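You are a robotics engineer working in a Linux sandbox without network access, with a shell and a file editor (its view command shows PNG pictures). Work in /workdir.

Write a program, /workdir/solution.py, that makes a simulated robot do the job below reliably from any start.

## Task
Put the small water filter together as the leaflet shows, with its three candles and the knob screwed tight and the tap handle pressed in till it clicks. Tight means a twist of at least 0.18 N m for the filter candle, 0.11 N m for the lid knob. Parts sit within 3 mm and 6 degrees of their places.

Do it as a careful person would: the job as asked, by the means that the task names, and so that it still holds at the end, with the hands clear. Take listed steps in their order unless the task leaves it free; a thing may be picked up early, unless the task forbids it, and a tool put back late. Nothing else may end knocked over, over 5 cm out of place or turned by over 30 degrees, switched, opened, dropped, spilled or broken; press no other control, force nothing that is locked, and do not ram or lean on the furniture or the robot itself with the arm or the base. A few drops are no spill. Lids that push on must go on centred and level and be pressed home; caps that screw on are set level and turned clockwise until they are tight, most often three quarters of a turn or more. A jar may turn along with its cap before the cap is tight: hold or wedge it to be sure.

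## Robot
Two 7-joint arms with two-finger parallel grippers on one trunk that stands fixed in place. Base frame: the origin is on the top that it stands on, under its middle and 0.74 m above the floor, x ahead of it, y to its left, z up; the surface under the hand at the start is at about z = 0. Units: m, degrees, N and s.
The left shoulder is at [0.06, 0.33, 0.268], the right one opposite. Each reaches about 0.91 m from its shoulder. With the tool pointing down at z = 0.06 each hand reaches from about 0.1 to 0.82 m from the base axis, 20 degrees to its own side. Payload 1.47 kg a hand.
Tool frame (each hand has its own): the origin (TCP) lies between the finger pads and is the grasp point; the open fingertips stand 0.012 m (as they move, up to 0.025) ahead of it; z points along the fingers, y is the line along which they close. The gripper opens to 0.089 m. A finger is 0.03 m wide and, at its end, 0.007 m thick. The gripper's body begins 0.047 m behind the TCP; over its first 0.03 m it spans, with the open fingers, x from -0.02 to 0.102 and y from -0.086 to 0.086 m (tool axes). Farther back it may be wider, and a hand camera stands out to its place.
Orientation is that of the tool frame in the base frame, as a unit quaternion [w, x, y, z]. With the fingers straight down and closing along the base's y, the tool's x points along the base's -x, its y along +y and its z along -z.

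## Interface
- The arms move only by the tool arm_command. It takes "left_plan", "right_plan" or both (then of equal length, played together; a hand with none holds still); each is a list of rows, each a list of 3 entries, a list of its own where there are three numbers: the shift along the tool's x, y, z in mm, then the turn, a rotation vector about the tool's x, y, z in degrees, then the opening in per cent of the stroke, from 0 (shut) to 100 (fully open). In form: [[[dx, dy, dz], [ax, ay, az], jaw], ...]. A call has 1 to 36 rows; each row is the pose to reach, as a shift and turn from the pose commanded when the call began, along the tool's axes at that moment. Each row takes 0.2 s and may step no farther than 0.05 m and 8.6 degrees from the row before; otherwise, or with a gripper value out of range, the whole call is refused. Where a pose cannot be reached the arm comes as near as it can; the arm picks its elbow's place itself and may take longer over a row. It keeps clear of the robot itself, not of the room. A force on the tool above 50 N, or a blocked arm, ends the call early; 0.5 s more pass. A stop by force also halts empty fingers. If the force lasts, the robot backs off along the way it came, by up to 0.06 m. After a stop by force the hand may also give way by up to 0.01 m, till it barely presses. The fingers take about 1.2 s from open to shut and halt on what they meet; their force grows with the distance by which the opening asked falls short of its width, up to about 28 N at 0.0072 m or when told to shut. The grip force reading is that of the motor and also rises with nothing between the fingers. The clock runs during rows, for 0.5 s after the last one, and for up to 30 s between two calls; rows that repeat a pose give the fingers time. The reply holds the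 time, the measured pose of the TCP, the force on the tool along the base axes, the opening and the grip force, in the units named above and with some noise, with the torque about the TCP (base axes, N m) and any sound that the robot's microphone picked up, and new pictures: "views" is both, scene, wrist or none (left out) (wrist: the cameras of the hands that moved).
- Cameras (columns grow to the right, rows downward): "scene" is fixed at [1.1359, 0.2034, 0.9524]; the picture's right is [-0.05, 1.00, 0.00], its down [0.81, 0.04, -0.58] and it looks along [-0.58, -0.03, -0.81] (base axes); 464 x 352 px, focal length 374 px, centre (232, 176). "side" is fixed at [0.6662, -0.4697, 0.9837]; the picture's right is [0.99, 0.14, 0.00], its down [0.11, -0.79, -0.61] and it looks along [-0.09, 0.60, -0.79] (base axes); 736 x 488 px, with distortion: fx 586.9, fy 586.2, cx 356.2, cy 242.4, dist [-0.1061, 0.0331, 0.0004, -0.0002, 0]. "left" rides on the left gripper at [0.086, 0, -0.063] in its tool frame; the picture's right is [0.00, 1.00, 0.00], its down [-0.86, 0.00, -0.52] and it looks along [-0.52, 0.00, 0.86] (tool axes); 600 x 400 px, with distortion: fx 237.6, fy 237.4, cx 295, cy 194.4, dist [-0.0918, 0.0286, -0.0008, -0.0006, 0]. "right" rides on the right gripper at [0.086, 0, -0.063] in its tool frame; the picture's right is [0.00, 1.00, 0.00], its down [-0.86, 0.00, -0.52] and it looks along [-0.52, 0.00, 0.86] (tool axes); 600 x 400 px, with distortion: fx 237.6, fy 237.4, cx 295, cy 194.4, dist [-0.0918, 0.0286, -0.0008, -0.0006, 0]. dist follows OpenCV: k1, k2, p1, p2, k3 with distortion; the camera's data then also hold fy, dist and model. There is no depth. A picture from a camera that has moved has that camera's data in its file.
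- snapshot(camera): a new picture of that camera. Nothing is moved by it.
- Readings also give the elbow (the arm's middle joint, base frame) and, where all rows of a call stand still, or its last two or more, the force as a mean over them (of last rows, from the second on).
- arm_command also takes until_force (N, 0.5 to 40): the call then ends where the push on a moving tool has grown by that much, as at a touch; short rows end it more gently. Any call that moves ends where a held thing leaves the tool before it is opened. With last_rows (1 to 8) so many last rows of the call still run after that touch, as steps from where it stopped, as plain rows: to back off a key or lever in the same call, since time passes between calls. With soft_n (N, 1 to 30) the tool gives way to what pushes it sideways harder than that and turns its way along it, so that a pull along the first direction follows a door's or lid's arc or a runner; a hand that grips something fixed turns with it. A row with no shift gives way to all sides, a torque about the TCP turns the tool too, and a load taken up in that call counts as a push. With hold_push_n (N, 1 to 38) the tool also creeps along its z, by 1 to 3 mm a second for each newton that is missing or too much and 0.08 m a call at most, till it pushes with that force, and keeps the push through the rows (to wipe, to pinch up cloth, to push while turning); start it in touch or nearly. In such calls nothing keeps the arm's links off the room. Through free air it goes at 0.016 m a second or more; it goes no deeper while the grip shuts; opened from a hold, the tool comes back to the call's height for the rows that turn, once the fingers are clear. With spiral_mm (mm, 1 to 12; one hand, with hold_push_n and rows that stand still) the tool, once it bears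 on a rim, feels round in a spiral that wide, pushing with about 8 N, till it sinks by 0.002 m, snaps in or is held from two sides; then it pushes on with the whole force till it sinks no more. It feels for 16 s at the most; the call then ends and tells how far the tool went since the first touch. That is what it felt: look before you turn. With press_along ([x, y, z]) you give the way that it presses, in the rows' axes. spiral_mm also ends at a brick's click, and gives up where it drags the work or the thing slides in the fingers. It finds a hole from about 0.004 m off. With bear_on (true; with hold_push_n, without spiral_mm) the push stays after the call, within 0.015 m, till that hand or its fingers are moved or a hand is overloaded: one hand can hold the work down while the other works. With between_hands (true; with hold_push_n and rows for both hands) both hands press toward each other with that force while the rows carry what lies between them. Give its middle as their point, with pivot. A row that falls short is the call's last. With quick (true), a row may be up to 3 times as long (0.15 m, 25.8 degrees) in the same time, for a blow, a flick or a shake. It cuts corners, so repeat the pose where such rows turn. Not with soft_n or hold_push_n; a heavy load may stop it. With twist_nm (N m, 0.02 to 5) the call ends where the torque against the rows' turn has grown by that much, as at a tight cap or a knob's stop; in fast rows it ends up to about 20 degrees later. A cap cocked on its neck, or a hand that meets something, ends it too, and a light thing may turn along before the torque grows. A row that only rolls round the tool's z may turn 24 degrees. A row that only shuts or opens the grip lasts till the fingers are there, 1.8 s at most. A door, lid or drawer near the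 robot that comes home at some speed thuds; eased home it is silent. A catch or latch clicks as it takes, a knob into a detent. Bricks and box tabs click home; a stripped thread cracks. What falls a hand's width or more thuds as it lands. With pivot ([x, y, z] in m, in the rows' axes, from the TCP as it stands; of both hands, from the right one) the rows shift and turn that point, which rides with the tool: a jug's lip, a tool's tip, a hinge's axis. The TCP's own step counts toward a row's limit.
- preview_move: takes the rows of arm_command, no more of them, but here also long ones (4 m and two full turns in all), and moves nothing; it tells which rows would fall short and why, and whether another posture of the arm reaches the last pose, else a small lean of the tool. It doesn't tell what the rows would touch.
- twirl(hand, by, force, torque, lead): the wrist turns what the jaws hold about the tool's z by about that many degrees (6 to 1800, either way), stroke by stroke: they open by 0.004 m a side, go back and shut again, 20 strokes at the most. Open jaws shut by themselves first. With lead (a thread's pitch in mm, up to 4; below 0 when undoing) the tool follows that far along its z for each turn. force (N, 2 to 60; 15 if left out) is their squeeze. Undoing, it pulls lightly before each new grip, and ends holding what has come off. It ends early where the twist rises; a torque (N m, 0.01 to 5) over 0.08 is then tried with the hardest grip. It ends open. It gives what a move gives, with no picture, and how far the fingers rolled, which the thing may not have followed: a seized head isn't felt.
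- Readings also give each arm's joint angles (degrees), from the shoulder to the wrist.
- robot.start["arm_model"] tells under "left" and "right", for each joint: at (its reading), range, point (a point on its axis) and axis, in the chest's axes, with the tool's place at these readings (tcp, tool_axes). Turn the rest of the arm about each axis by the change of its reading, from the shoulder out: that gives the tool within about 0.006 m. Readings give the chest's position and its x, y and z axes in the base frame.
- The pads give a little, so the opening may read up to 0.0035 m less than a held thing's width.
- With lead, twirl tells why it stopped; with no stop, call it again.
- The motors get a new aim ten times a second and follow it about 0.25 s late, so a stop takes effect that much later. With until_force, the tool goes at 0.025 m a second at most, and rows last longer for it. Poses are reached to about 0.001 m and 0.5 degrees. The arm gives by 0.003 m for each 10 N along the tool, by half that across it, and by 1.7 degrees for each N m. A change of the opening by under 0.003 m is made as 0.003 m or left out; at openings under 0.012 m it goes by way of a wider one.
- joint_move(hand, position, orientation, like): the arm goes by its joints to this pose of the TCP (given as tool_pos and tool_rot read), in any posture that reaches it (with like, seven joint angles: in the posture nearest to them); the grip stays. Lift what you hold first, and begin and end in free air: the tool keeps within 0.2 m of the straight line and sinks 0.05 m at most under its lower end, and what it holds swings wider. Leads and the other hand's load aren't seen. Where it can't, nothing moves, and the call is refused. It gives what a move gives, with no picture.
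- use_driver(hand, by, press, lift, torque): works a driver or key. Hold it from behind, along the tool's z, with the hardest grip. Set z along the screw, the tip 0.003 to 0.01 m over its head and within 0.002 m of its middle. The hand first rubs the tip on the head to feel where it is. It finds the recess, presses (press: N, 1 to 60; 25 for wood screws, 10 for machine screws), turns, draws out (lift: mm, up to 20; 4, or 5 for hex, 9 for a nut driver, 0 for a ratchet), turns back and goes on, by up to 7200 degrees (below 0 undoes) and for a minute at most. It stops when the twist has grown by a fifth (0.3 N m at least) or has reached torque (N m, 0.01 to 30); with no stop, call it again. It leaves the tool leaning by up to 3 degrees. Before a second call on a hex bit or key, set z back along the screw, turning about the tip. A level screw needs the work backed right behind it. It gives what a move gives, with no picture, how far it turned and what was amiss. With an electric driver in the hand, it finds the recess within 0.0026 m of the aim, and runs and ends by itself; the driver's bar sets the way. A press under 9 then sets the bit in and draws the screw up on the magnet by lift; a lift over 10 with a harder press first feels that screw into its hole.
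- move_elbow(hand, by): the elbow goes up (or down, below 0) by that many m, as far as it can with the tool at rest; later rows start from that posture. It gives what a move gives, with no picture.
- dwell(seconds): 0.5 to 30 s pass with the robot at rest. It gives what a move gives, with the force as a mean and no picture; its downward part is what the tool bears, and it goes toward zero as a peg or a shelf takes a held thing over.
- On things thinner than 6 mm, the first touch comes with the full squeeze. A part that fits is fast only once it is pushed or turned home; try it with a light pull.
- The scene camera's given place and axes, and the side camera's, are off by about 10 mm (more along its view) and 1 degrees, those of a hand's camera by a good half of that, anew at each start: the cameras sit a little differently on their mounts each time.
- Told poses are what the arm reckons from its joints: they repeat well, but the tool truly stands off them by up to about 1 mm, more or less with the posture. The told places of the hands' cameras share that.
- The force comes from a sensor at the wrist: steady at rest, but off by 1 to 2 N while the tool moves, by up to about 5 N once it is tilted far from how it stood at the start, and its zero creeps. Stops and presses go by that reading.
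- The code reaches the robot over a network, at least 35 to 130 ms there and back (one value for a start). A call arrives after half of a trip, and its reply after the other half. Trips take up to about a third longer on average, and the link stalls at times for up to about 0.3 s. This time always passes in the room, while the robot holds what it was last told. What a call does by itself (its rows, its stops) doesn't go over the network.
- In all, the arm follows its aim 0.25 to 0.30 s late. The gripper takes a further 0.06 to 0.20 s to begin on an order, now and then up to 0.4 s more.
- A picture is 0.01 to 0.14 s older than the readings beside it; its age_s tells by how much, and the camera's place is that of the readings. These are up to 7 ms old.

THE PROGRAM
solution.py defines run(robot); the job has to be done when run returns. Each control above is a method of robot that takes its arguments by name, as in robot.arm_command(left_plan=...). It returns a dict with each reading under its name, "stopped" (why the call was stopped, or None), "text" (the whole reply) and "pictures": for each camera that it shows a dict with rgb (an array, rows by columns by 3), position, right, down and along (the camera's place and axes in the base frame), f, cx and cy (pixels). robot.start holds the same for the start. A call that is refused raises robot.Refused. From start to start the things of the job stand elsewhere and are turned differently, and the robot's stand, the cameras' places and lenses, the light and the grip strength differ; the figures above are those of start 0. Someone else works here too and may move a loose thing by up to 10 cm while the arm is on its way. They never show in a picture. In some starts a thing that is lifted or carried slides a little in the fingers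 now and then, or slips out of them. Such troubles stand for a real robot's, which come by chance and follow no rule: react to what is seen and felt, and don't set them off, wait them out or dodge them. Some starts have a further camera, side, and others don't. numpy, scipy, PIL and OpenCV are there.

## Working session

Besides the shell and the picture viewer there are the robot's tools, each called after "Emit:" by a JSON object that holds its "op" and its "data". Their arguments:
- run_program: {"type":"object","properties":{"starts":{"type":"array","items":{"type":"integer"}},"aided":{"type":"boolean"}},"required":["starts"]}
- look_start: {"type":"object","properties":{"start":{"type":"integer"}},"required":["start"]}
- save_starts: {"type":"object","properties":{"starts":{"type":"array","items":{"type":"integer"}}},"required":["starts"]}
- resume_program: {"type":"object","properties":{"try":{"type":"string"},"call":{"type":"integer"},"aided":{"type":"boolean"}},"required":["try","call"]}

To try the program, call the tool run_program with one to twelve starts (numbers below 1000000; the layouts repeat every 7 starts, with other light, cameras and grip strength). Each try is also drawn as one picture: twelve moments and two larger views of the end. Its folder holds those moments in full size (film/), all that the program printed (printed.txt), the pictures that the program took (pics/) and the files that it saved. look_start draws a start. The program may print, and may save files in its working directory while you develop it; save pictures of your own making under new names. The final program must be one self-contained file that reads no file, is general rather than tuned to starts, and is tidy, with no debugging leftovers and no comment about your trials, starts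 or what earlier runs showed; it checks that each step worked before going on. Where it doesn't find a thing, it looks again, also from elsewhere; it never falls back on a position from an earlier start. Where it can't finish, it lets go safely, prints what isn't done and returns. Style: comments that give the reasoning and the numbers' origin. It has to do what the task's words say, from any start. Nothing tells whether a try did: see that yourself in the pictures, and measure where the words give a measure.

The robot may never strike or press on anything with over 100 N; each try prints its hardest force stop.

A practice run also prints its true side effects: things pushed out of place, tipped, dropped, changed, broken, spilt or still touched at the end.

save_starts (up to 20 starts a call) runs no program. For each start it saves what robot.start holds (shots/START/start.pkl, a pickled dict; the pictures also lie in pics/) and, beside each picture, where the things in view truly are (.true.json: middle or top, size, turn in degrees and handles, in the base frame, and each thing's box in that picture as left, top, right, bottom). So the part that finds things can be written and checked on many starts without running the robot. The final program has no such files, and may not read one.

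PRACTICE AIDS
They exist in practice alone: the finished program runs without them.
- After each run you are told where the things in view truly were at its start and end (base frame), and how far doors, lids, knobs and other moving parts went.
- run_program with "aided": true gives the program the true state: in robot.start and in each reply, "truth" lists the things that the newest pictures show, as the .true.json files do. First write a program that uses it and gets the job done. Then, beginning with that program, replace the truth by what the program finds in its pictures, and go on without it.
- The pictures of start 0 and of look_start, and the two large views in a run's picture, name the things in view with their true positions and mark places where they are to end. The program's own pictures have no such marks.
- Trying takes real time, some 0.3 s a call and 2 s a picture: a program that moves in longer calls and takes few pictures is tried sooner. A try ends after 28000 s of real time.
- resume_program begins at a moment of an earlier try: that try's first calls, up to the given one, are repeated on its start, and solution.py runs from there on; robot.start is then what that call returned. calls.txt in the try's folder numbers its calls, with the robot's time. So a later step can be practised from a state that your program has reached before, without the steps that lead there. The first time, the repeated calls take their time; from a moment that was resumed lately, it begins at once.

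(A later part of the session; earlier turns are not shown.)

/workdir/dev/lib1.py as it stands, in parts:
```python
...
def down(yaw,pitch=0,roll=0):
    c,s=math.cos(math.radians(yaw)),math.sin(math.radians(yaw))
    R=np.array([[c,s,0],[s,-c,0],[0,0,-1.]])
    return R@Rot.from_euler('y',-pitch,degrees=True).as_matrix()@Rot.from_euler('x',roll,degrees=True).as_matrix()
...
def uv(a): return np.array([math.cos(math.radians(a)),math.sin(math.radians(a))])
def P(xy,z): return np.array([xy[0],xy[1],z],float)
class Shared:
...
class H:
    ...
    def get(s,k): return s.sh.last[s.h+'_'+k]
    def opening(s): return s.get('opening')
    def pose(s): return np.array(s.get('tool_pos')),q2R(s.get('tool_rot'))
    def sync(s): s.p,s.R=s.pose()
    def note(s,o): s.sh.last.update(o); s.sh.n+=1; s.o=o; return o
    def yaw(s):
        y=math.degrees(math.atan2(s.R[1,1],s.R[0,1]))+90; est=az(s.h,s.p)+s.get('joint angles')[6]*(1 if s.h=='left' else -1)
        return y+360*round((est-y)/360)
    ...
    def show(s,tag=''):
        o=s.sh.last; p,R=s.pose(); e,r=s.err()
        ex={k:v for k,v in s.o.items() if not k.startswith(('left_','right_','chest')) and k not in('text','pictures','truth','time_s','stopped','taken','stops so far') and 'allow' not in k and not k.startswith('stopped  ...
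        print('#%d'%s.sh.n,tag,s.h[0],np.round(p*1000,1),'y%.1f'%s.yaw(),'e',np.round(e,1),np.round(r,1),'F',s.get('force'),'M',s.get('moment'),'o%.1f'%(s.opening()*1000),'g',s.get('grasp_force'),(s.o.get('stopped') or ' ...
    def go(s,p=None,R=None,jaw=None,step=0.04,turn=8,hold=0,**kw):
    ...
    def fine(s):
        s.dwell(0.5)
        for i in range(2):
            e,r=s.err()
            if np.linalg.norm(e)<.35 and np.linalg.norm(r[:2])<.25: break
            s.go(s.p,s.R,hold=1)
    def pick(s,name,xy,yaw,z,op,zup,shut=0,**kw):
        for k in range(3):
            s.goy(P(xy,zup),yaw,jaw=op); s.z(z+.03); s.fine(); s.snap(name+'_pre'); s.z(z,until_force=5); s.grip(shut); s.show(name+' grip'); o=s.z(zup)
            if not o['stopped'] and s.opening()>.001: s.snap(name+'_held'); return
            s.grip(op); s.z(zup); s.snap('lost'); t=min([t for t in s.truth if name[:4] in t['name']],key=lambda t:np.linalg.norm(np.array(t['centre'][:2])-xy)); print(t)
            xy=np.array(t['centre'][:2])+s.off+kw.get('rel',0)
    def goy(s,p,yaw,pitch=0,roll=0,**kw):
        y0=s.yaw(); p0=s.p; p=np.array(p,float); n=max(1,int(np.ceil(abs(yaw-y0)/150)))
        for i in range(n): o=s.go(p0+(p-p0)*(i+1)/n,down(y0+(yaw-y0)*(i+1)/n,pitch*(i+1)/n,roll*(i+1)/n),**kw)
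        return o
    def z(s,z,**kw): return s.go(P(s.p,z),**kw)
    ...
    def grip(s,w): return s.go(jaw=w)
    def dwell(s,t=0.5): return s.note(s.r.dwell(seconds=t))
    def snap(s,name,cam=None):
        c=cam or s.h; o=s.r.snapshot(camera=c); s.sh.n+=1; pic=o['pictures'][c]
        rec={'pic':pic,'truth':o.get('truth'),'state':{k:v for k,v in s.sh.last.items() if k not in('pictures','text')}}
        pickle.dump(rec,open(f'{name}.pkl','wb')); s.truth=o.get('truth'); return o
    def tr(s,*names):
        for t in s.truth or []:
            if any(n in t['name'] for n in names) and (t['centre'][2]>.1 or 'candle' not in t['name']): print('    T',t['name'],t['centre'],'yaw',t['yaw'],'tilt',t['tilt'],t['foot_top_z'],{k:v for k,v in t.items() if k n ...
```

View /workdir/start0/pics/000_side.png

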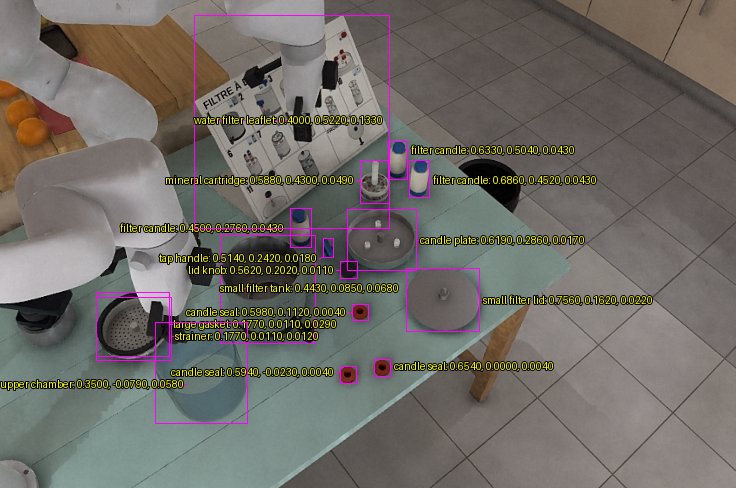

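```bash
cd /workdir; cut -c1-260 runs/012_start0/printed.txt | head -90; cat shots/0/pics/*scene*.true.json | head -c 5000
```

```text
    T candle plate [0.419, 0.103, 0.144] yaw 53.0 tilt 0 [0.127, 0.161] 
    T candle seal [0.415, 0.067, 0.159] yaw -63.0 tilt 1 [0.154, 0.163] 
    T candle seal [0.453, 0.118, 0.16] yaw -26.0 tilt 2 [0.156, 0.165] 
    T candle seal [0.39, 0.125, 0.159] yaw 106.0 tilt 2 [0.155, 0.164] 
#7 p l [390.3 124.8 188.6] y-37.0 e [ 0.3 -0.1  0.6] [ 0.2 -0.5  0.2] F [0.2, -0.1, 0.2] M [-0.01, 0.0, 0.0] o16.0 g 0.1  
#8 p l [390.6 124.9 188.2] y-37.0 e [0.6 0.  2.2] [-0.5 -0.2 -0.4] F [0.9, 0.7, 4.3] M [0.01, -0.01, 0.01] o16.0 g 0.5  
#9 p l [390.9 124.3 187. ] y-37.0 e [ 0.9 -0.6  3. ] [-0.1 -0.1  0.2] F [-0.7, 0.9, 10.3] M [0.03, 0.03, 0.01] o16.0 g 0.3  
#10 p l [391.4 124.2 184.1] y-37.0 e [ 1.4 -0.7  2.1] [-0.1 -0.2  0.2] F [0.8, -0.5, 12.3] M [-0.01, 0.02, 0.02] o16.0 g 0.5  
#11 p l [390.7 124.3 179.9] y-37.0 e [ 0.7 -0.6 -0.1] [ 0.1 -0.  -0.2] F [2.7, -0.7, 11.6] M [-0.01, -0.02, 0.01] o16.0 g 0.3  
#12 p l [390.1 124.7 178.8] y-37.0 e [ 0.1 -0.2  0.8] [-0.  -0.1 -0.3] F [2.4, -2.2, 12.2] M [-0.03, -0.03, 0.01] o16.0 g 0.2  
#13 p l [390.2 124.9 176.8] y-37.0 e [0.2 0.  0.8] [-0.1  0.   0.2] F [1.9, -2.0, 14.2] M [-0.06, -0.03, 0.0] o16.0 g 0.2  
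#14 p l [390.  124.8 174.2] y-37.0 e [-0.  -0.1  0.2] [-0.1  0.   0.2] F [1.8, -2.2, 13.9] M [-0.05, -0.04, 0.01] o16.0 g 0.1  
#15 p l [390.2 124.6 171.7] y-37.0 e [ 0.2 -0.3 -0.3] [-0.1  0.   0.2] F [1.5, -1.9, 13.9] M [-0.02, -0.02, 0.0] o16.0 g 0.3  
#16 p l [390.1 124.5 171.6] y-37.0 e [ 0.1 -0.4  1.6] [-0.  -0.1 -0.2] F [-0.3, -0.9, 17.8] M [-0.03, 0.1, 0.08] o16.0 g 0.4  
#17 p l [390.3 124.5 171.6] y-37.0 e [ 0.3 -0.4  3.6] [ 0.1  0.2 -0.2] F [-2.4, -1.0, 23.2] M [-0.16, 0.14, 0.04] o16.4 g 0.7  
    T candle seal [0.414, 0.068, 0.159] yaw -64.0 tilt 1 [0.154, 0.163] 
    T candle seal [0.452, 0.119, 0.16] yaw -26.0 tilt 2 [0.156, 0.165] 
    T candle seal [0.389, 0.126, 0.143] yaw 106.0 tilt 0 [0.139, 0.147] 
#25 push l [452.9 116.7 184.8] y23.0 e [ 1.  -0.6  0. ] [ 0.  -0.6  0.1] F [0.2, -0.1, 0.2] M [0.01, 0.03, 0.0] o16.0 g 0.1 stopped in row 1 (left hand): UF 
    T candle seal [0.415, 0.068, 0.159] yaw -64.0 tilt 1 [0.154, 0.163] 
    T candle seal [0.454, 0.118, 0.155] yaw -26.0 tilt 1 [0.151, 0.159] 
    T candle seal [0.391, 0.126, 0.143] yaw 106.0 tilt 0 [0.139, 0.147] 
#31 push l [415.4  66.5 171.8] y-97.0 e [ 1. -1.  0.] [ 0.2 -0.  -0.3] F [0.2, -0.2, 0.5] M [-0.01, -0.03, -0.01] o16.0 g 0.4 stopped in row 1 (left hand): UF 
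    T candle seal [0.417, 0.067, 0.143] yaw -65.0 tilt 0 [0.139, 0.147] 
    T candle seal [0.455, 0.117, 0.155] yaw -26.0 tilt 1 [0.151, 0.159] 
    T candle seal [0.391, 0.126, 0.143] yaw 106.0 tilt 0 [0.139, 0.147] 
#42 cand0 grip l [448.2 276.6  97.8] y5.0 e [-0.6 -0.2 -0.2] [0.1 0.1 0.2] F [0.1, -0.4, 0.2] M [0.04, 0.02, 0.0] o27.9 g 27.9  
#50 down l [452.1 117.6 256. ] y0.0 e [0.2 0.3 0. ] [ 0.1 -0.2  0. ] F [0.4, 0.2, 0.2] M [0.0, 0.0, -0.01] o27.9 g 27.8 stopped in row 1 (left hand): UF 
    T filter candle [0.453, 0.117, 0.202] yaw -61.0 tilt 1 [0.158, 0.245] 
#52 twirl l [452.  116.9 254.8] y-360.0 e [ 0.1 -0.4 -1.2] [ -0.4   0.4 179.3] F [0.0, 0.0, -0.2] M [-0.01, 0.0, -0.01] o42.0 g 0.1  {'fingers rolled': 720.0, 'strokes': 5}
    T small filter tank [0.443, 0.085, 0.068] yaw 53.0 tilt 0 [0.0, 0.135] 
    T candle plate [0.421, 0.103, 0.144] yaw 52.0 tilt 0 [0.127, 0.161] 
    T candle seal [0.417, 0.067, 0.143] yaw -65.0 tilt 0 [0.139, 0.147] 
    T candle seal [0.455, 0.117, 0.154] yaw -33.0 tilt 0 [0.15, 0.158] 
    T candle seal [0.391, 0.126, 0.143] yaw 106.0 tilt 0 [0.139, 0.147] 
    T filter candle [0.453, 0.117, 0.201] yaw -61.0 tilt 0 [0.158, 0.244] 
#54 twirl l [452.5 116.7 253.5] y-180.7 e [ 0.5 -0.2 -1.3] [-0.2  0.5 -0.5] F [0.0, -0.2, -0.1] M [0.03, 0.01, 0.01] o42.0 g 0.1  {'fingers rolled': 720.0, 'strokes': 5}
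    T small filter tank [0.443, 0.085, 0.068] yaw 53.0 tilt 0 [0.0, 0.135] 
    T candle plate [0.42, 0.103, 0.144] yaw 52.0 tilt 0 [0.127, 0.161] 
    T candle seal [0.416, 0.067, 0.143] yaw -66.0 tilt 0 [0.139, 0.147] 
    T candle seal [0.455, 0.116, 0.153] yaw -42.0 tilt 1 [0.149, 0.157] 
    T candle seal [0.391, 0.126, 0.143] yaw 105.0 tilt 0 [0.139, 0.147] 
    T filter candle [0.455, 0.116, 0.2] yaw -61.0 tilt 1 [0.157, 0.243] 
#56 twirl l [452.  117.5 252.4] y-181.1 e [-0.5  0.8 -1.1] [-0.6 -0.3 -0.3] F [0.0, -0.1, -0.1] M [0.02, 0.0, 0.0] o42.0 g 0.1  {'fingers rolled': 720.0, 'strokes': 5}
    T small filter tank [0.443, 0.085, 0.068] yaw 53.0 tilt 0 [0.0, 0.135] 
    T candle plate [0.419, 0.103, 0.144] yaw 52.0 tilt 0 [0.127, 0.161] 
    T candle seal [0.414, 0.067, 0.143] yaw -66.0 tilt 0 [0.139, 0.147] 
    T candle seal [0.453, 0.116, 0.152] yaw -48.0 tilt 1 [0.148, 0.157] 
    T candle seal [0.39, 0.126, 0.143] yaw 105.0 tilt 0 [0.139, 0.147] 
    T filter candle [0.453, 0.117, 0.199] yaw -61.0 tilt 1 [0.156, 0.243] 
{"time_s": 0.0, "things": [{"name": "small filter tank", "centre": [0.443, 0.085, 0.068], "size": [0.144, 0.202, 0.135], "yaw": 53.0, "tilt": 0, "foot_top_z": [0.0, 0.135], "box": [176, 121, 231, 190]}, {"name": "mineral cartridge", "centre": [0.588, 0.43, 0.049], "size": [0.064, 0.064, 0.097], "yaw": 140.0, "tilt": 0, "foot_top_z": [0.0, 0.097], "box": [305, 198, 330, 227]}, {"name": "candle plate", "centre": [0.619, 0.286, 0.017], "size": [0.144, 0.144, 0.034], "yaw": 135.0, "tilt": 0, "foot_top_z": [0.0, 0.034], "box": [242, 198, 293, 247]}, {"name": "candle seal", "centre": [0.594, -0.023, 0.004], "size": [0.03, 0.029, 0.008], "yaw": 19.0, "tilt": 0, "foot_top_z": [0.0, 0.008], "box": [155, 207, 166, 218]}, {"name": "candle seal", "centre":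 [0.598, 0.112, 0.004], "size": [0.03, 0.029, 0.008], "yaw": -60.0, "tilt": 0, "foot_top_z": [0.0, 0.008], "box": [201, 210, 212, 221]}, {"name": "candle seal", "centre": [0.654, 0.0, 0.004], "size": [0.03, 0.029, 0.008], "yaw": 139.0, "tilt": 0, "foot_top_z": [0.0, 0.008], "box": [159, 226, 171, 237]}, {"name": "large gasket", "centre": [0.177, 0.011, 0.029], "size": [0.134, 0.134, 0.009], "yaw": -53.0, "tilt": 0, "foot_top_z": [0.024, 0.033], "box": [169, 92, 207, 121]}, {"name": "upper chamber", "centre": [0.35, -0.079, 0.058], "size": [0.135, 0.135, 0.115], "yaw": -53.0, "tilt": 0, "foot_top_z": [0.0, 0.115], "box": [127, 109, 176, 164]}, {"name": "strainer", "centre": [0.177, 0.011, 0.012], "size": [0.14, 0.14, 0.024], "yaw": -53.0, "tilt": 0, "foot_top_z": [0.0, 0.024], "box": [168, 96, 208, 125]}, {"name": "small filter lid", "centre": [0.756, 0.162, 0.022], "size": [0.144, 0.144, 0.044], "yaw": -137.0, "tilt": 0, "foot_top_z": [0.0, 0.044], "box": [193, 242, 247, 295]}, {"name": "tap handle", "centre": [0.514, 0.242, 0.018], "size": [0.038, 0.022, 0.036], "yaw": -60.0, "tilt": 0, "foot_top_z": [0.0, 0.036], "box": [246, 184, 258, 195]}, {"name": "filter candle", "centre": [0.633, 0.504, 0.043], "size": [0.04, 0.039, 0.086], "yaw": 162.0, "tilt": 0, "foot_top_z": [0.0, 0.086], "box": [337, 214, 357, 239]}, {"name": "filter candle", "centre": [0.686, 0.452, 0.043], "size": [0.04, 0.039, 0.086], "yaw": 159.0, "tilt": 0, "foot_top_z": [0.0, 0.086], "box": [320, 231, 340, 256]}, {"name": "filter candle", "centre": [0.45, 0.276, 0.043], "size": [0.04, 0.039, 0.086], "yaw": -55.0, "tilt": 0, "foot_top_z": [0.0, 0.086], "box": [257, 157, 271, 182]}, {"name": "lid knob", "centre": [0.562, 0.202, 0.011], "size": [0.034, 0.034, 0.022], "yaw": -45.0, "tilt": 0, "foot_top_z":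 [0.0, 0.022], "box": [232, 199, 244, 211]}, {"name": "water filter leaflet", "centre": [0.4, 0.522, 0.133], "size": [0.42, 0.193, 0.265], "yaw": 55.0, "tilt": 0, "foot_top_z": [0.0, 0.265], "box": [269, 75, 452, 223]}]}
```

```bash
cd /workdir/dev; cat > e9.py <<'EOF'
def run(robot):
    sh=Shared(robot); L=H(sh,'left'); R=H(sh,'right')
    C=np.array([.4188,.1032]); L.snap('chk'); L.tr('seal','plate')
    st=C+.036*uv(23)
    L.goy(P(st,.21),23,jaw=.016); L.z(.19); L.fine(); L.z(.16,until_force=24); L.show('push'); L.z(.22); L.snap('pushed'); L.tr('seal')
    for k,(xy,hy,a) in enumerate([([.45,.276],-55,23)]):
        st=C+.036*uv(a); yaw=(hy+30)%60-30
        L.goy([.52,.3,.22],yaw)
        L.pick('cand%d'%k,np.array(xy)+L.off,yaw,.098,.045,.2)
        L.go([.55,.3,.28]); L.goy(P(st,.28),0); L.z(.262); L.fine(); L.snap('c%d_over'%k); L.z(.235,until_force=4); L.show('down'); L.snap('c%d_down'%k); L.tr('filter candle')
        for i in range(2):
            o=L.note(robot.twirl(hand='left',by=720,force=15,torque=0.25,lead=2)); L.show('twirl'); print(o['text'][-600:]); L.sync(); L.jaw=L.opening(); L.snap('c%d_tw'%k); L.tr('filter candle','plate','tank','seal')
            if o['stopped']: break
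        L.z(.3)
EOF
cat lib1.py e9.py > ../solution.py
```

```text
(no output)
```

Emit:
{"op": "resume_program", "data": {"try": "012_start0", "call": 131, "aided": true}}

```text
start 0: the program ran to its end; ended at 284 s after 34 calls; force stops 0; side effects: none; picture: runs/013_start0/film.png
truly, at the start (base frame, m): small filter tank middle [0.443, 0.085, 0.068], turned 53.0 degrees; mineral cartridge middle [0.588, 0.43, 0.049], turned 140.0 degrees; candle plate middle [0.619, 0.286, 0.017], turned 135.0 degrees; candle seal middle [0.594, -0.023, 0.004], turned 19.0 degrees; candle seal middle [0.598, 0.112, 0.004], turned -60.0 degrees; candle seal middle [0.654, 0.0, 0.004], turned 139.0 degrees; large gasket middle [0.177, 0.011, 0.029], turned -53.0 degrees; upper chamber middle [0.35, -0.079, 0.058], turned -53.0 degrees; strainer middle [0.177, 0.011, 0.012], turned -53.0 degrees; small filter lid middle [0.756, 0.162, 0.022], turned -137.0 degrees; tap handle middle [0.514, 0.242, 0.018], turned -60.0 degrees; filter candle middle [0.633, 0.504, 0.043], turned 162.0 degrees; filter candle middle [0.686, 0.452, 0.043], turned 159.0 degrees; filter candle middle [0.45, 0.276, 0.043], turned -55.0 degrees; lid knob middle [0.562, 0.202, 0.011], turned -45.0 degrees; water filter leaflet middle [0.4, 0.522, 0.133], turned 55.0 degrees
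truly, at the end (base frame, m): small filter tank middle [0.416, 0.08, 0.068], turned 36.0 degrees; mineral cartridge middle [0.588, 0.43, 0.049], turned 140.0 degrees; candle plate middle [0.398, 0.104, 0.144], turned 33.0 degrees; candle seal middle [0.382, 0.071, 0.143], turned -85.0 degrees; candle seal middle [0.435, 0.105, 0.143], turned -45.0 degrees; candle seal middle [0.378, 0.135, 0.143], turned 86.0 degrees; large gasket middle [0.177, 0.011, 0.029], turned -53.0 degrees; upper chamber middle [0.35, -0.079, 0.058], turned -53.0 degrees; strainer middle [0.177, 0.011, 0.012], turned -53.0 degrees; small filter lid middle [0.756, 0.162, 0.022], turned -137.0 degrees; tap handle middle [0.514, 0.242, 0.018], turned -60.0 degrees; filter candle middle [0.633, 0.504, 0.043], turned 162.0 degrees; filter candle middle [0.686, 0.452, 0.043], turned 159.0 degrees; filter candle middle [0.434, 0.105, 0.19], turned -87.0 degrees; lid knob middle [0.562, 0.202, 0.011], turned -45.0 degrees
[0.152, 0.238] 
#30 twirl l [452.1 117.1 247.1] y-360.0 e [ 0.2 -0.2 -3.2] [  -0.9   -0.9 -179.9] F [0.0, -0.1, -0.1] M [0.0, -0.01, 0.0] o42.0 g 0.0  {'fingers rolled': 720.0, 'strokes': 5}
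.042
left_grasp_force: 0.0
left_joint angles: [20.3, -5.0, 7.6, 119.3, 1.5, 65.9, -152.7]
left_elbow: [0.0821, 0.314, 0.5639]
right_tool_pos: [0.4504, -0.0545, 0.3183]
right_tool_rot: [0.183, -0.683, 0.683, 0.182]
right_force: [-0.7, -0.4, 0.3]
right_mean force: [-0.71, -0.35, 0.38]
right_moment: [0.03, -0.11, -0.05]
right_opening: 0.0888
right_grasp_force: 0.1
right_joint angles: [20.4, -10.9, 3.3, 120.2, 31.9, 61.6, 100.5]
right_elbow: [0.0551, -0.328, 0.5659]
chest position: [0.0001, 0.0, 0.268]
chest axes: [[1.0, 0.0, 0.0], [0.0, 1.0, 0.0], [0.0, 0.0, 1.0]]
fingers rolled: 720.0
strokes: 5
    T small filter tank [0.443, 0.085, 0.068] yaw 53.0 tilt 0 [0.0, 0.135] 
    T candle plate [0.419, 0.104, 0.144] yaw 52.0 tilt 0 [0.127, 0.161] 
    T candle seal [0.415, 0.068, 0.143] yaw -66.0 tilt 0 [0.139, 0.147] 
    T candle seal [0.453, 0.117, 0.143] yaw -26.0 tilt 0 [0.139, 0.147] 
    T candle seal [0.39, 0.127, 0.143] yaw 105.0 tilt 0 [0.139, 0.147] 
    T filter candle [0.452, 0.117, 0.192] yaw -61.0 tilt 0 [0.149, 0.235] 
#32 twirl l [453.5 115.9 250.6] y180.1 e [ 1.4 -1.2  3.5] [  -0.7   -1.6 -166.7] F [0.1, -0.2, -0.1] M [0.04, 0.02, 0.0] o41.6 g 0.0 the twist at the wrist rose to the torque asked for {'fingers rolled': 400.0, 'strokes': 5}
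5.3, 119.0, 2.0, 65.9, 40.3]
left_elbow: [0.0801, 0.3111, 0.5642]
right_tool_pos: [0.4504, -0.0545, 0.3183]
right_tool_rot: [0.183, -0.683, 0.683, 0.182]
right_force: [-0.8, -0.3, 0.4]
right_mean force: [-0.76, -0.34, 0.3]
right_moment: [0.01, -0.11, -0.06]
right_opening: 0.0888
right_grasp_force: 0.0
right_joint angles: [20.4, -10.9, 3.3, 120.2, 31.9, 61.6, 100.5]
right_elbow: [0.0551, -0.328, 0.5659]
chest position: [0.0001, 0.0, 0.268]
chest axes: [[1.0, 0.0, 0.0], [0.0, 1.0, 0.0], [0.0, 0.0, 1.0]]
fingers rolled: 400.0
strokes: 5
stopped: the twist at the wrist rose to the torque asked for
    T small filter tank [0.416, 0.08, 0.068] yaw 36.0 tilt 0 [0.0, 0.135] 
    T candle plate [0.398, 0.104, 0.144] yaw 33.0 tilt 0 [0.127, 0.161] 
    T candle seal [0.382, 0.071, 0.143] yaw -85.0 tilt 0 [0.139, 0.147] 
    T candle seal [0.435, 0.105, 0.143] yaw -45.0 tilt 0 [0.139, 0.147] 
    T candle seal [0.378, 0.135, 0.143] yaw 86.0 tilt 0 [0.139, 0.147] 
    T filter candle [0.434, 0.105, 0.19] yaw -87.0 tilt 0 [0.147, 0.233]
```

```bash
cd /workdir; grep -v '^left_\|^right_\|^chest' runs/013_start0/printed.txt | cut -c1-240 | head -40; tail -12 runs/013_start0/calls.txt
```

```text
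    T candle plate [0.421, 0.103, 0.144] yaw 53.0 tilt 0 [0.127, 0.161] 
    T candle seal [0.417, 0.067, 0.143] yaw -65.0 tilt 0 [0.139, 0.147] 
    T candle seal [0.455, 0.117, 0.155] yaw -26.0 tilt 1 [0.151, 0.159] 
    T candle seal [0.391, 0.126, 0.143] yaw 106.0 tilt 0 [0.139, 0.147] 
#7 push l [454.5 115.7 171.7] y23.0 e [ 2.6 -1.6 11.7] [-0.2 -0.4 -0.2] F [-4.7, 0.9, 19.8] M [0.14, 0.3, 0.08] o16.0 g 0.2  
    T candle seal [0.417, 0.067, 0.143] yaw -64.0 tilt 0 [0.139, 0.147] 
    T candle seal [0.454, 0.117, 0.143] yaw -25.0 tilt 0 [0.139, 0.147] 
    T candle seal [0.391, 0.126, 0.143] yaw 106.0 tilt 0 [0.139, 0.147] 
#18 cand0 grip l [448.9 276.8  98.4] y5.0 e [ 0.1 -0.   0.4] [0.2 0.  0.3] F [0.1, 0.1, 0.3] M [0.03, 0.01, 0.0] o27.9 g 27.7  
#28 down l [451.9 117.7 250.3] y0.0 e [-0.   0.4  0. ] [ 0.2  0.  -0.3] F [-0.1, 0.0, -1.8] M [0.04, 0.02, 0.01] o27.9 g 28.5 stopped in row 1 (left hand): UF 
    T filter candle [0.452, 0.118, 0.195] yaw -61.0 tilt 0 [0.152, 0.238] 
#30 twirl l [452.1 117.1 247.1] y-360.0 e [ 0.2 -0.2 -3.2] [  -0.9   -0.9 -179.9] F [0.0, -0.1, -0.1] M [0.0, -0.01, 0.0] o42.0 g 0.0  {'fingers rolled': 720.0, 'strokes': 5}
.042
fingers rolled: 720.0
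strokes: 5
    T small filter tank [0.443, 0.085, 0.068] yaw 53.0 tilt 0 [0.0, 0.135] 
    T candle plate [0.419, 0.104, 0.144] yaw 52.0 tilt 0 [0.127, 0.161] 
    T candle seal [0.415, 0.068, 0.143] yaw -66.0 tilt 0 [0.139, 0.147] 
    T candle seal [0.453, 0.117, 0.143] yaw -26.0 tilt 0 [0.139, 0.147] 
    T candle seal [0.39, 0.127, 0.143] yaw 105.0 tilt 0 [0.139, 0.147] 
    T filter candle [0.452, 0.117, 0.192] yaw -61.0 tilt 0 [0.149, 0.235] 
#32 twirl l [453.5 115.9 250.6] y180.1 e [ 1.4 -1.2  3.5] [  -0.7   -1.6 -166.7] F [0.1, -0.2, -0.1] M [0.04, 0.02, 0.0] o41.6 g 0.0 the twist at the wrist rose to the torque asked for {'fingers rolled': 400.0, 'strokes': 5}
5.3, 119.0, 2.0, 65.9, 40.3]
fingers rolled: 400.0
strokes: 5
stopped: the twist at the wrist rose to the torque asked for
    T small filter tank [0.416, 0.08, 0.068] yaw 36.0 tilt 0 [0.0, 0.135] 
    T candle plate [0.398, 0.104, 0.144] yaw 33.0 tilt 0 [0.127, 0.161] 
    T candle seal [0.382, 0.071, 0.143] yaw -85.0 tilt 0 [0.139, 0.147] 
    T candle seal [0.435, 0.105, 0.143] yaw -45.0 tilt 0 [0.139, 0.147] 
    T candle seal [0.378, 0.135, 0.143] yaw 86.0 tilt 0 [0.139, 0.147] 
    T filter candle [0.434, 0.105, 0.19] yaw -87.0 tilt 0 [0.147, 0.233] 
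154 188.8 s arm_command
155 189.9 s dwell
156 190.9 s arm_command
157 192.0 s arm_command
158 192.1 s snapshot
159 193.5 s arm_command
160 193.6 s snapshot
161 235.2 s twirl
162 235.3 s snapshot
163 283.2 s twirl
164 283.3 s snapshot
165 284.3 s arm_command
```

View /workdir/runs/013_start0/film.png

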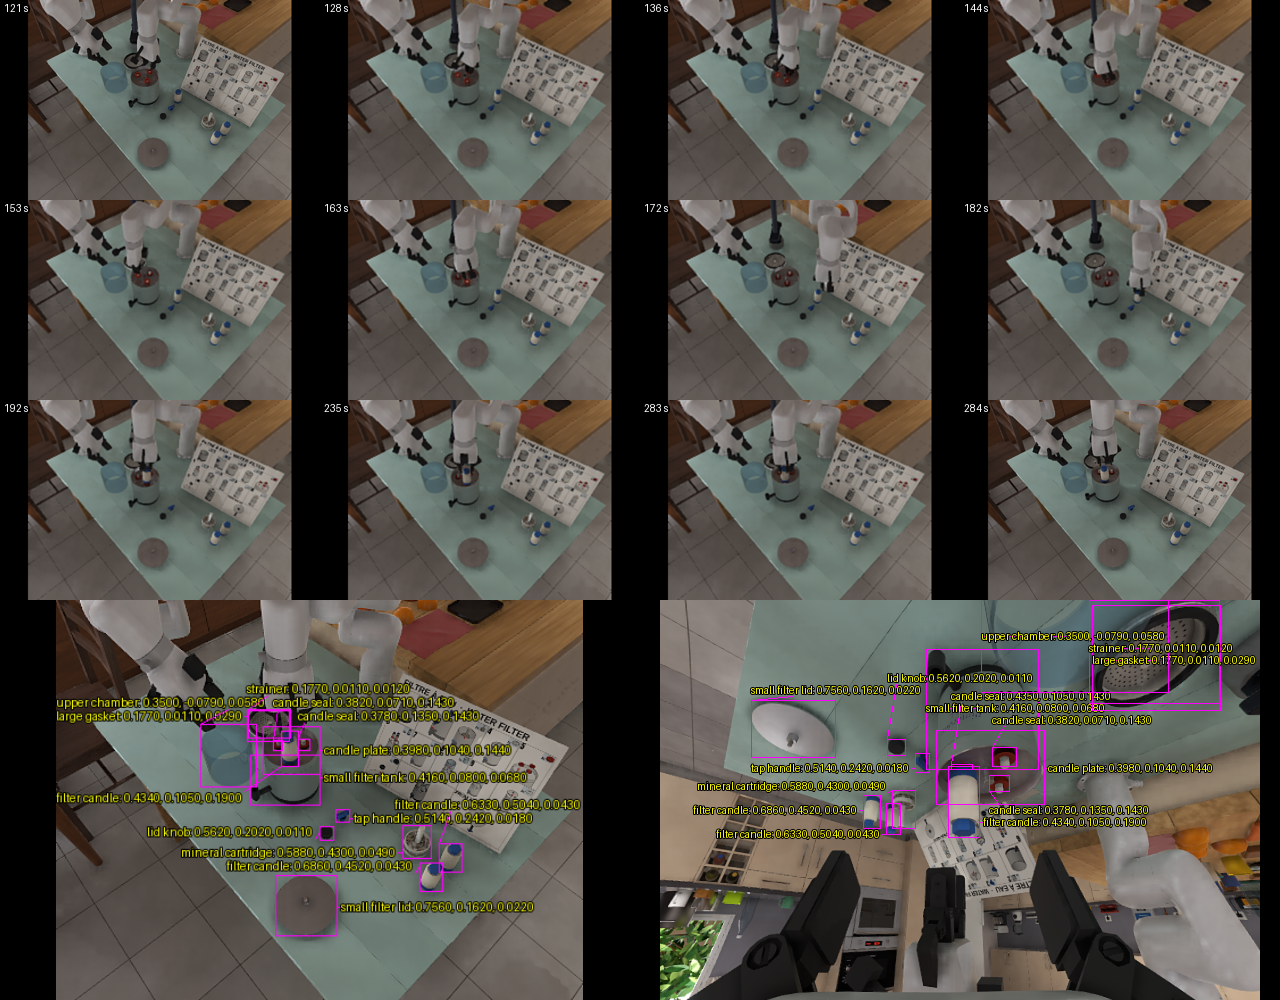

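```bash
cd /workdir/dev; cat > e10.py <<'EOF'
def roll(L,deg,per=24,dz=0,jaw=None,**kw):
    n=int(np.ceil(abs(deg)/per)); j=L.jaw if jaw is None else jaw; L.jaw=j
    rows=[[[0,0,dz*(i+1)/n],[0,0,deg*(i+1)/n],j/.000888] for i in range(n)]
    o=L.note(L.r.arm_command(left_plan=rows,views='none',**kw)); L.sync(); return o
def run(robot):
    robot.start.update(robot.dwell(seconds=.5))
    sh=Shared(robot); L=H(sh,'left')
    C=np.array([.4188,.1032]); st=C+.036*uv(23)
    L.grip(.04); L.go(P(st,.2505),down(0)); roll(L,-120); L.show('back'); L.go(P(st,.2505),down(120),hold=1); L.grip(0); L.show('grip')
    for k in range(5):
        y0=L.yaw()
        o=roll(L,240,hold_push_n=12,twist_nm=.1); L.show('turn'); L.snap('t%d'%k); L.tr('filter candle','plate','tank')
        if o['stopped']: break
        z=L.pose()[0][2]
        L.go(P(st,z+.0035),down(L.yaw())); L.show('unload'); L.grip(.04); roll(L,-240); L.go(P(st,z+.0005),down(120),hold=1); L.grip(0); L.show('regrip')
    for i in range(25):
        o=roll(L,3,per=1.5,hold_push_n=20); L.show('step')
        if o.get('heard'): break
        if i%5==4: L.snap('u%d'%i); L.tr('filter candle','plate','tank')
    L.snap('end'); L.tr('filter candle','plate','tank')
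EOF
cat lib1.py e10.py > ../solution.py
```

```text
(no output)
```

Emit:
{"op": "resume_program", "data": {"try": "013_start0", "call": 159, "aided": true}}

```text
start 0: the program ran to its end; ended at 276 s after 67 calls; force stops 0; side effects: filter2 candle3 is still touched; picture: runs/014_start0/film.png
truly, at the start (base frame, m): small filter tank middle [0.443, 0.085, 0.068], turned 53.0 degrees; mineral cartridge middle [0.588, 0.43, 0.049], turned 140.0 degrees; candle plate middle [0.619, 0.286, 0.017], turned 135.0 degrees; candle seal middle [0.594, -0.023, 0.004], turned 19.0 degrees; candle seal middle [0.598, 0.112, 0.004], turned -60.0 degrees; candle seal middle [0.654, 0.0, 0.004], turned 139.0 degrees; large gasket middle [0.177, 0.011, 0.029], turned -53.0 degrees; upper chamber middle [0.35, -0.079, 0.058], turned -53.0 degrees; strainer middle [0.177, 0.011, 0.012], turned -53.0 degrees; small filter lid middle [0.756, 0.162, 0.022], turned -137.0 degrees; tap handle middle [0.514, 0.242, 0.018], turned -60.0 degrees; filter candle middle [0.633, 0.504, 0.043], turned 162.0 degrees; filter candle middle [0.686, 0.452, 0.043], turned 159.0 degrees; filter candle middle [0.45, 0.276, 0.043], turned -55.0 degrees; lid knob middle [0.562, 0.202, 0.011], turned -45.0 degrees; water filter leaflet middle [0.4, 0.522, 0.133], turned 55.0 degrees
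truly, at the end (base frame, m): small filter tank middle [0.433, 0.099, 0.068], turned 30.0 degrees; mineral cartridge middle [0.588, 0.43, 0.049], turned 140.0 degrees; candle plate middle [0.419, 0.125, 0.144], turned 18.0 degrees; candle seal middle [0.395, 0.097, 0.143], turned -99.0 degrees; candle seal middle [0.455, 0.117, 0.143], turned -60.0 degrees; candle seal middle [0.407, 0.16, 0.143], turned 71.0 degrees; large gasket middle [0.177, 0.011, 0.029], turned -53.0 degrees; upper chamber middle [0.35, -0.079, 0.058], turned -53.0 degrees; strainer middle [0.177, 0.011, 0.012], turned -53.0 degrees; small filter lid middle [0.756, 0.162, 0.022], turned -137.0 degrees; tap handle middle [0.514, 0.242, 0.018], turned -60.0 degrees; filter candle middle [0.633, 0.504, 0.043], turned 162.0 degrees; filter candle middle [0.686, 0.452, 0.043], turned 159.0 degrees; filter candle middle [0.454, 0.117, 0.19], turned -109.0 degrees; lid knob middle [0.562, 0.202, 0.011], turned -45.0 degrees; water filter leaflet middle [0.4, 0.522, 0.133], turned 55.0 degrees
7, 2.0, 19.7] M [-0.01, 0.22, 0.28] o24.1 g 28.4  
#50 step l [454.8 115.4 243.8] y-45.2 e [0. 0. 0.] [0. 0. 0.] F [-3.3, 1.4, 20.9] M [-0.04, 0.47, 0.49] o24.1 g 27.3  
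#51 step l [455.  115.1 243.8] y-48.1 e [0. 0. 0.] [0. 0. 0.] F [-3.2, 1.7, 20.9] M [-0.07, 0.49, 0.58] o24.4 g 28.1  
#52 step l [454.8 114.  243.8] y-50.9 e [0. 0. 0.] [0. 0. 0.] F [-3.0, -1.0, 20.4] M [-0.04, 0.48, 0.65] o24.4 g 27.9  
    T small filter tank [0.438, 0.087, 0.068] yaw 46.0 tilt 0 [0.0, 0.135] 
    T candle plate [0.418, 0.108, 0.144] yaw 44.0 tilt 0 [0.127, 0.161] 
    T filter candle [0.453, 0.117, 0.19] yaw -80.0 tilt 0 [0.147, 0.233] 
#54 step l [455.  113.8 243.8] y-54.1 e [0. 0. 0.] [0. 0. 0.] F [-2.1, -1.4, 18.8] M [-0.05, 0.42, 0.59] o24.4 g 27.6  
#55 step l [454.7 113.4 243.7] y-57.0 e [0. 0. 0.] [0. 0. 0.] F [-1.4, -3.5, 18.0] M [-0.03, 0.42, 0.64] o24.4 g 28.0  
#56 step l [454.8 113.7 243.7] y-59.9 e [0. 0. 0.] [0. 0. 0.] F [-2.0, -2.3, 20.0] M [-0.03, 0.51, 0.63] o24.4 g 28.0  
#57 step l [454.8 113.5 243.7] y-63.3 e [0. 0. 0.] [0. 0. 0.] F [-3.0, -2.2, 19.8] M [0.02, 0.23, 0.46] o24.4 g 27.6  
#58 step l [454.7 112.9 243.7] y-66.2 e [0. 0. 0.] [0. 0. 0.] F [-4.4, -2.3, 20.5] M [-0.02, 0.46, 0.48] o24.4 g 27.7  
    T small filter tank [0.436, 0.092, 0.068] yaw 39.0 tilt 0 [0.0, 0.135] 
    T candle plate [0.418, 0.115, 0.144] yaw 32.0 tilt 0 [0.127, 0.161] 
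    T filter candle [0.454, 0.116, 0.19] yaw -95.0 tilt 0 [0.147, 0.233] 
#60 step l [454.6 113.3 243.7] y-69.2 e [0. 0. 0.] [0. 0. 0.] F [-4.4, -3.2, 20.4] M [-0.06, 0.48, 0.61] o24.4 g 27.8  
#61 step l [454.7 113.1 243.7] y-72.5 e [0. 0. 0.] [0. 0. 0.] F [-4.3, -1.8, 18.7] M [0.01, 0.23, 0.42] o24.4 g 28.2  
#62 step l [454.5 113.2 243.7] y-75.2 e [0. 0. 0.] [0. 0. 0.] F [-4.3, -3.1, 20.6] M [-0.02, 0.48, 0.52] o24.8 g 27.3  
#63 step l [454.  112.5 243.9] y-78.1 e [0. 0. 0.] [0. 0. 0.] F [-3.8, -4.3, 18.7] M [-0.02, 0.45, 0.64] o24.8 g 27.6  
#64 step l [453.9 112.9 243.7] y-81.6 e [0. 0. 0.] [0. 0. 0.] F [-5.0, -1.0, 21.0] M [0.07, 0.44, 0.42] o24.8 g 28.3  
    T small filter tank [0.433, 0.099, 0.068] yaw 30.0 tilt 0 [0.0, 0.135] 
    T candle plate [0.419, 0.125, 0.144] yaw 18.0 tilt 0 [0.127, 0.161] 
    T filter candle [0.454, 0.117, 0.19] yaw -109.0 tilt 0 [0.147, 0.233] 
    T small filter tank [0.433, 0.099, 0.068] yaw 30.0 tilt 0 [0.0, 0.135] 
    T candle plate [0.419, 0.125, 0.144] yaw 18.0 tilt 0 [0.127, 0.161] 
    T filter candle [0.454, 0.117, 0.19] yaw -109.0 tilt 0 [0.147, 0.233]
```

```bash
cd /workdir; cut -c1-250 runs/014_start0/printed.txt
```

```text
#3 back l [451.5 117.4 250.6] y120.4 e [0. 0. 0.] [0. 0. 0.] F [0.1, -0.1, 0.0] M [0.0, 0.02, -0.01] o40.0 g 0.0  
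#5 grip l [452.4 117.1 250.6] y120.0 e [ 0.5 -0.2  0.1] [-0.4  0.1 -0.4] F [0.2, 0.3, 0.1] M [-0.02, 0.03, -0.01] o27.9 g 27.8  
#6 turn l [453.8 117.6 249.2] y-120.0 e [0. 0. 0.] [0. 0. 0.] F [-2.2, 1.8, 11.5] M [0.11, 0.24, 0.01] o27.9 g 28.0  
    T small filter tank [0.443, 0.085, 0.068] yaw 53.0 tilt 0 [0.0, 0.135] 
    T candle plate [0.421, 0.104, 0.144] yaw 52.0 tilt 0 [0.127, 0.161] 
    T filter candle [0.454, 0.117, 0.194] yaw 59.0 tilt 0 [0.151, 0.237] 
#8 unload l [453.  117.9 248.9] y-120.0 e [ 1.1  0.6 -3.8] [-0.3 -0.   0. ] F [2.9, 0.4, 5.7] M [0.05, 0.17, -0.01] o27.9 g 27.5  
#12 regrip l [451.7 116.9 249.8] y120.0 e [-0.2 -0.4  0.1] [ 0.  -0.4 -0.4] F [0.3, -0.1, -0.1] M [0.02, 0.01, 0.0] o27.6 g 27.8  
#13 turn l [452.6 116.5 248.2] y-120.0 e [0. 0. 0.] [0. 0. 0.] F [-2.0, 0.6, 11.2] M [0.0, 0.22, 0.03] o27.9 g 27.9  
    T small filter tank [0.443, 0.085, 0.068] yaw 53.0 tilt 0 [0.0, 0.135] 
    T candle plate [0.42, 0.103, 0.144] yaw 52.0 tilt 0 [0.127, 0.161] 
    T filter candle [0.453, 0.117, 0.193] yaw 180.0 tilt 0 [0.15, 0.236] 
#15 unload l [452.5 116.5 248.2] y-120.0 e [ 0.6 -0.8 -3.5] [-0.1 -0.2 -0. ] F [0.1, -0.5, 6.1] M [-0.03, 0.09, 0.02] o27.9 g 27.8  
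#19 regrip l [452.4 116.8 248.4] y120.0 e [ 0.5 -0.5 -0.3] [-0.3 -0.2 -0.3] F [0.2, 0.3, -0.2] M [-0.04, 0.01, -0.01] o27.9 g 27.7  
#20 turn l [452.9 116.2 246.9] y-120.2 e [0. 0. 0.] [0. 0. 0.] F [-4.7, 1.1, 11.7] M [0.07, 0.24, 0.03] o27.9 g 27.5  
    T small filter tank [0.443, 0.085, 0.068] yaw 53.0 tilt 0 [0.0, 0.135] 
    T candle plate [0.42, 0.103, 0.144] yaw 52.0 tilt 0 [0.127, 0.161] 
    T filter candle [0.454, 0.117, 0.192] yaw -60.0 tilt 0 [0.149, 0.235] 
#22 unload l [452.8 116.3 246.9] y-120.2 e [ 0.9 -1.  -3.5] [-0.1 -0.1 -0.1] F [0.7, -2.0, 5.4] M [-0.1, 0.11, 0.02] o27.9 g 28.6  
#26 regrip l [452.4 117.9 247.5] y120.0 e [0.5 0.6 0.1] [ 0.2  0.  -0.3] F [-0.3, -0.1, 0.0] M [0.01, -0.01, 0.0] o27.6 g 27.6  
#27 turn l [453.1 115.5 246. ] y-120.0 e [0. 0. 0.] [0. 0. 0.] F [-3.4, -0.1, 12.6] M [0.02, 0.26, 0.03] o27.9 g 27.6  
    T small filter tank [0.443, 0.085, 0.068] yaw 53.0 tilt 0 [0.0, 0.135] 
    T candle plate [0.421, 0.103, 0.144] yaw 52.0 tilt 0 [0.127, 0.161] 
    T filter candle [0.454, 0.117, 0.191] yaw 60.0 tilt 0 [0.148, 0.234] 
#29 unload l [452.1 116.5 245.8] y-120.0 e [ 0.2 -0.8 -3.7] [-0.2 -0.4 -0.3] F [2.5, -4.3, 4.3] M [-0.07, -0.08, 0.01] o27.9 g 27.3  
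#33 regrip l [451.5 117.4 246.4] y120.0 e [-0.4  0.1 -0.1] [ 0.1  0.1 -0.1] F [0.7, 0.1, 0.1] M [0.0, -0.02, 0.0] o27.6 g 28.1  
#34 turn l [452.1 117.  245.8] y-7.2 e [0. 0. 0.] [0. 0. 0.] F [-2.3, 1.3, 1.7] M [0.12, 0.07, -0.06] o27.6 g 28.4 stopped in row 7 (left hand): the torque grew by the amount asked 
    T small filter tank [0.44, 0.083, 0.068] yaw 52.0 tilt 0 [-0.001, 0.136] 
    T candle plate [0.419, 0.1, 0.144] yaw 59.0 tilt 1 [0.127, 0.162] 
    T filter candle [0.45, 0.117, 0.19] yaw -58.0 tilt 1 [0.147, 0.234] 
#36 step l [454.2 115.7 246.1] y-9.6 e [0. 0. 0.] [0. 0. 0.] F [-4.4, 1.9, 16.4] M [0.09, 0.15, 0.19] o27.2 g 28.1  
#37 step l [455.3 115.4 245.8] y-12.6 e [0. 0. 0.] [0. 0. 0.] F [-4.0, 2.9, 19.4] M [0.13, 0.17, 0.15] o27.2 g 27.8  
#38 step l [454.9 115.4 245. ] y-16.0 e [0. 0. 0.] [0. 0. 0.] F [-4.2, 2.7, 19.7] M [0.2, 0.17, 0.13] o26.8 g 28.0  
#39 step l [454.8 115.6 244.6] y-19.1 e [0. 0. 0.] [0. 0. 0.] F [-4.6, 1.8, 18.1] M [0.07, 0.15, 0.08] o26.4 g 27.4  
#40 step l [455.  115.7 244.4] y-21.8 e [0. 0. 0.] [0. 0. 0.] F [-4.8, 2.3, 19.7] M [0.12, 0.19, 0.08] o26.0 g 28.0  
    T small filter tank [0.44, 0.083, 0.068] yaw 50.0 tilt 1 [-0.001, 0.137] 
    T candle plate [0.42, 0.101, 0.145] yaw 57.0 tilt 1 [0.126, 0.163] 
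    T filter candle [0.453, 0.117, 0.191] yaw -61.0 tilt 1 [0.147, 0.234] 
#42 step l [455.  115.7 244.3] y-25.0 e [0. 0. 0.] [0. 0. 0.] F [-4.6, 3.1, 20.0] M [0.21, 0.25, 0.1] o25.6 g 27.8  
#43 step l [455.1 115.6 244.2] y-28.2 e [0. 0. 0.] [0. 0. 0.] F [-4.6, 3.4, 20.0] M [0.21, 0.26, 0.02] o24.8 g 27.8  
#44 step l [455.2 115.5 244.2] y-30.4 e [0. 0. 0.] [0. 0. 0.] F [-4.4, 3.1, 19.9] M [0.1, 0.29, 0.28] o24.4 g 27.8  
#45 step l [455.  115.8 244.1] y-33.4 e [0. 0. 0.] [0. 0. 0.] F [-5.0, 3.4, 20.4] M [0.19, 0.43, 0.27] o24.4 g 28.0  
#46 step l [455.2 115.9 244.1] y-36.4 e [0. 0. 0.] [0. 0. 0.] F [-4.3, 2.9, 20.1] M [0.02, 0.29, 0.41] o24.4 g 27.7  
    T small filter tank [0.439, 0.085, 0.068] yaw 49.0 tilt 1 [-0.001, 0.136] 
    T candle plate [0.419, 0.103, 0.145] yaw 55.0 tilt 1 [0.127, 0.162] 
    T filter candle [0.452, 0.118, 0.19] yaw -67.0 tilt 1 [0.147, 0.234] 
#48 step l [454.8 116.  244. ] y-39.4 e [0. 0. 0.] [0. 0. 0.] F [-4.9, 3.1, 20.2] M [0.09, 0.38, 0.4] o24.1 g 27.7  
#49 step l [455.3 115.6 243.9] y-42.7 e [0. 0. 0.] [0. 0. 0.] F [-4.7, 2.0, 19.7] M [-0.01, 0.22, 0.28] o24.1 g 28.4  
#50 step l [454.8 115.4 243.8] y-45.2 e [0. 0. 0.] [0. 0. 0.] F [-3.3, 1.4, 20.9] M [-0.04, 0.47, 0.49] o24.1 g 27.3  
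#51 step l [455.  115.1 243.8] y-48.1 e [0. 0. 0.] [0. 0. 0.] F [-3.2, 1.7, 20.9] M [-0.07, 0.49, 0.58] o24.4 g 28.1  
#52 step l [454.8 114.  243.8] y-50.9 e [0. 0. 0.] [0. 0. 0.] F [-3.0, -1.0, 20.4] M [-0.04, 0.48, 0.65] o24.4 g 27.9  
    T small filter tank [0.438, 0.087, 0.068] yaw 46.0 tilt 0 [0.0, 0.135] 
    T candle plate [0.418, 0.108, 0.144] yaw 44.0 tilt 0 [0.127, 0.161] 
    T filter candle [0.453, 0.117, 0.19] yaw -80.0 tilt 0 [0.147, 0.233] 
#54 step l [455.  113.8 243.8] y-54.1 e [0. 0. 0.] [0. 0. 0.] F [-2.1, -1.4, 18.8] M [-0.05, 0.42, 0.59] o24.4 g 27.6  
#55 step l [454.7 113.4 243.7] y-57.0 e [0. 0. 0.] [0. 0. 0.] F [-1.4, -3.5, 18.0] M [-0.03, 0.42, 0.64] o24.4 g 28.0  
#56 step l [454.8 113.7 243.7] y-59.9 e [0. 0. 0.] [0. 0. 0.] F [-2.0, -2.3, 20.0] M [-0.03, 0.51, 0.63] o24.4 g 28.0  
#57 step l [454.8 113.5 243.7] y-63.3 e [0. 0. 0.] [0. 0. 0.] F [-3.0, -2.2, 19.8] M [0.02, 0.23, 0.46] o24.4 g 27.6  
#58 step l [454.7 112.9 243.7] y-66.2 e [0. 0. 0.] [0. 0. 0.] F [-4.4, -2.3, 20.5] M [-0.02, 0.46, 0.48] o24.4 g 27.7  
    T small filter tank [0.436, 0.092, 0.068] yaw 39.0 tilt 0 [0.0, 0.135] 
    T candle plate [0.418, 0.115, 0.144] yaw 32.0 tilt 0 [0.127, 0.161] 
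    T filter candle [0.454, 0.116, 0.19] yaw -95.0 tilt 0 [0.147, 0.233] 
#60 step l [454.6 113.3 243.7] y-69.2 e [0. 0. 0.] [0. 0. 0.] F [-4.4, -3.2, 20.4] M [-0.06, 0.48, 0.61] o24.4 g 27.8  
#61 step l [454.7 113.1 243.7] y-72.5 e [0. 0. 0.] [0. 0. 0.] F [-4.3, -1.8, 18.7] M [0.01, 0.23, 0.42] o24.4 g 28.2  
#62 step l [454.5 113.2 243.7] y-75.2 e [0. 0. 0.] [0. 0. 0.] F [-4.3, -3.1, 20.6] M [-0.02, 0.48, 0.52] o24.8 g 27.3  
#63 step l [454.  112.5 243.9] y-78.1 e [0. 0. 0.] [0. 0. 0.] F [-3.8, -4.3, 18.7] M [-0.02, 0.45, 0.64] o24.8 g 27.6  
#64 step l [453.9 112.9 243.7] y-81.6 e [0. 0. 0.] [0. 0. 0.] F [-5.0, -1.0, 21.0] M [0.07, 0.44, 0.42] o24.8 g 28.3  
    T small filter tank [0.433, 0.099, 0.068] yaw 30.0 tilt 0 [0.0, 0.135] 
    T candle plate [0.419, 0.125, 0.144] yaw 18.0 tilt 0 [0.127, 0.161] 
    T filter candle [0.454, 0.117, 0.19] yaw -109.0 tilt 0 [0.147, 0.233] 
    T small filter tank [0.433, 0.099, 0.068] yaw 30.0 tilt 0 [0.0, 0.135] 
    T candle plate [0.419, 0.125, 0.144] yaw 18.0 tilt 0 [0.127, 0.161] 
    T filter candle [0.454, 0.117, 0.19] yaw -109.0 tilt 0 [0.147, 0.233] 
```

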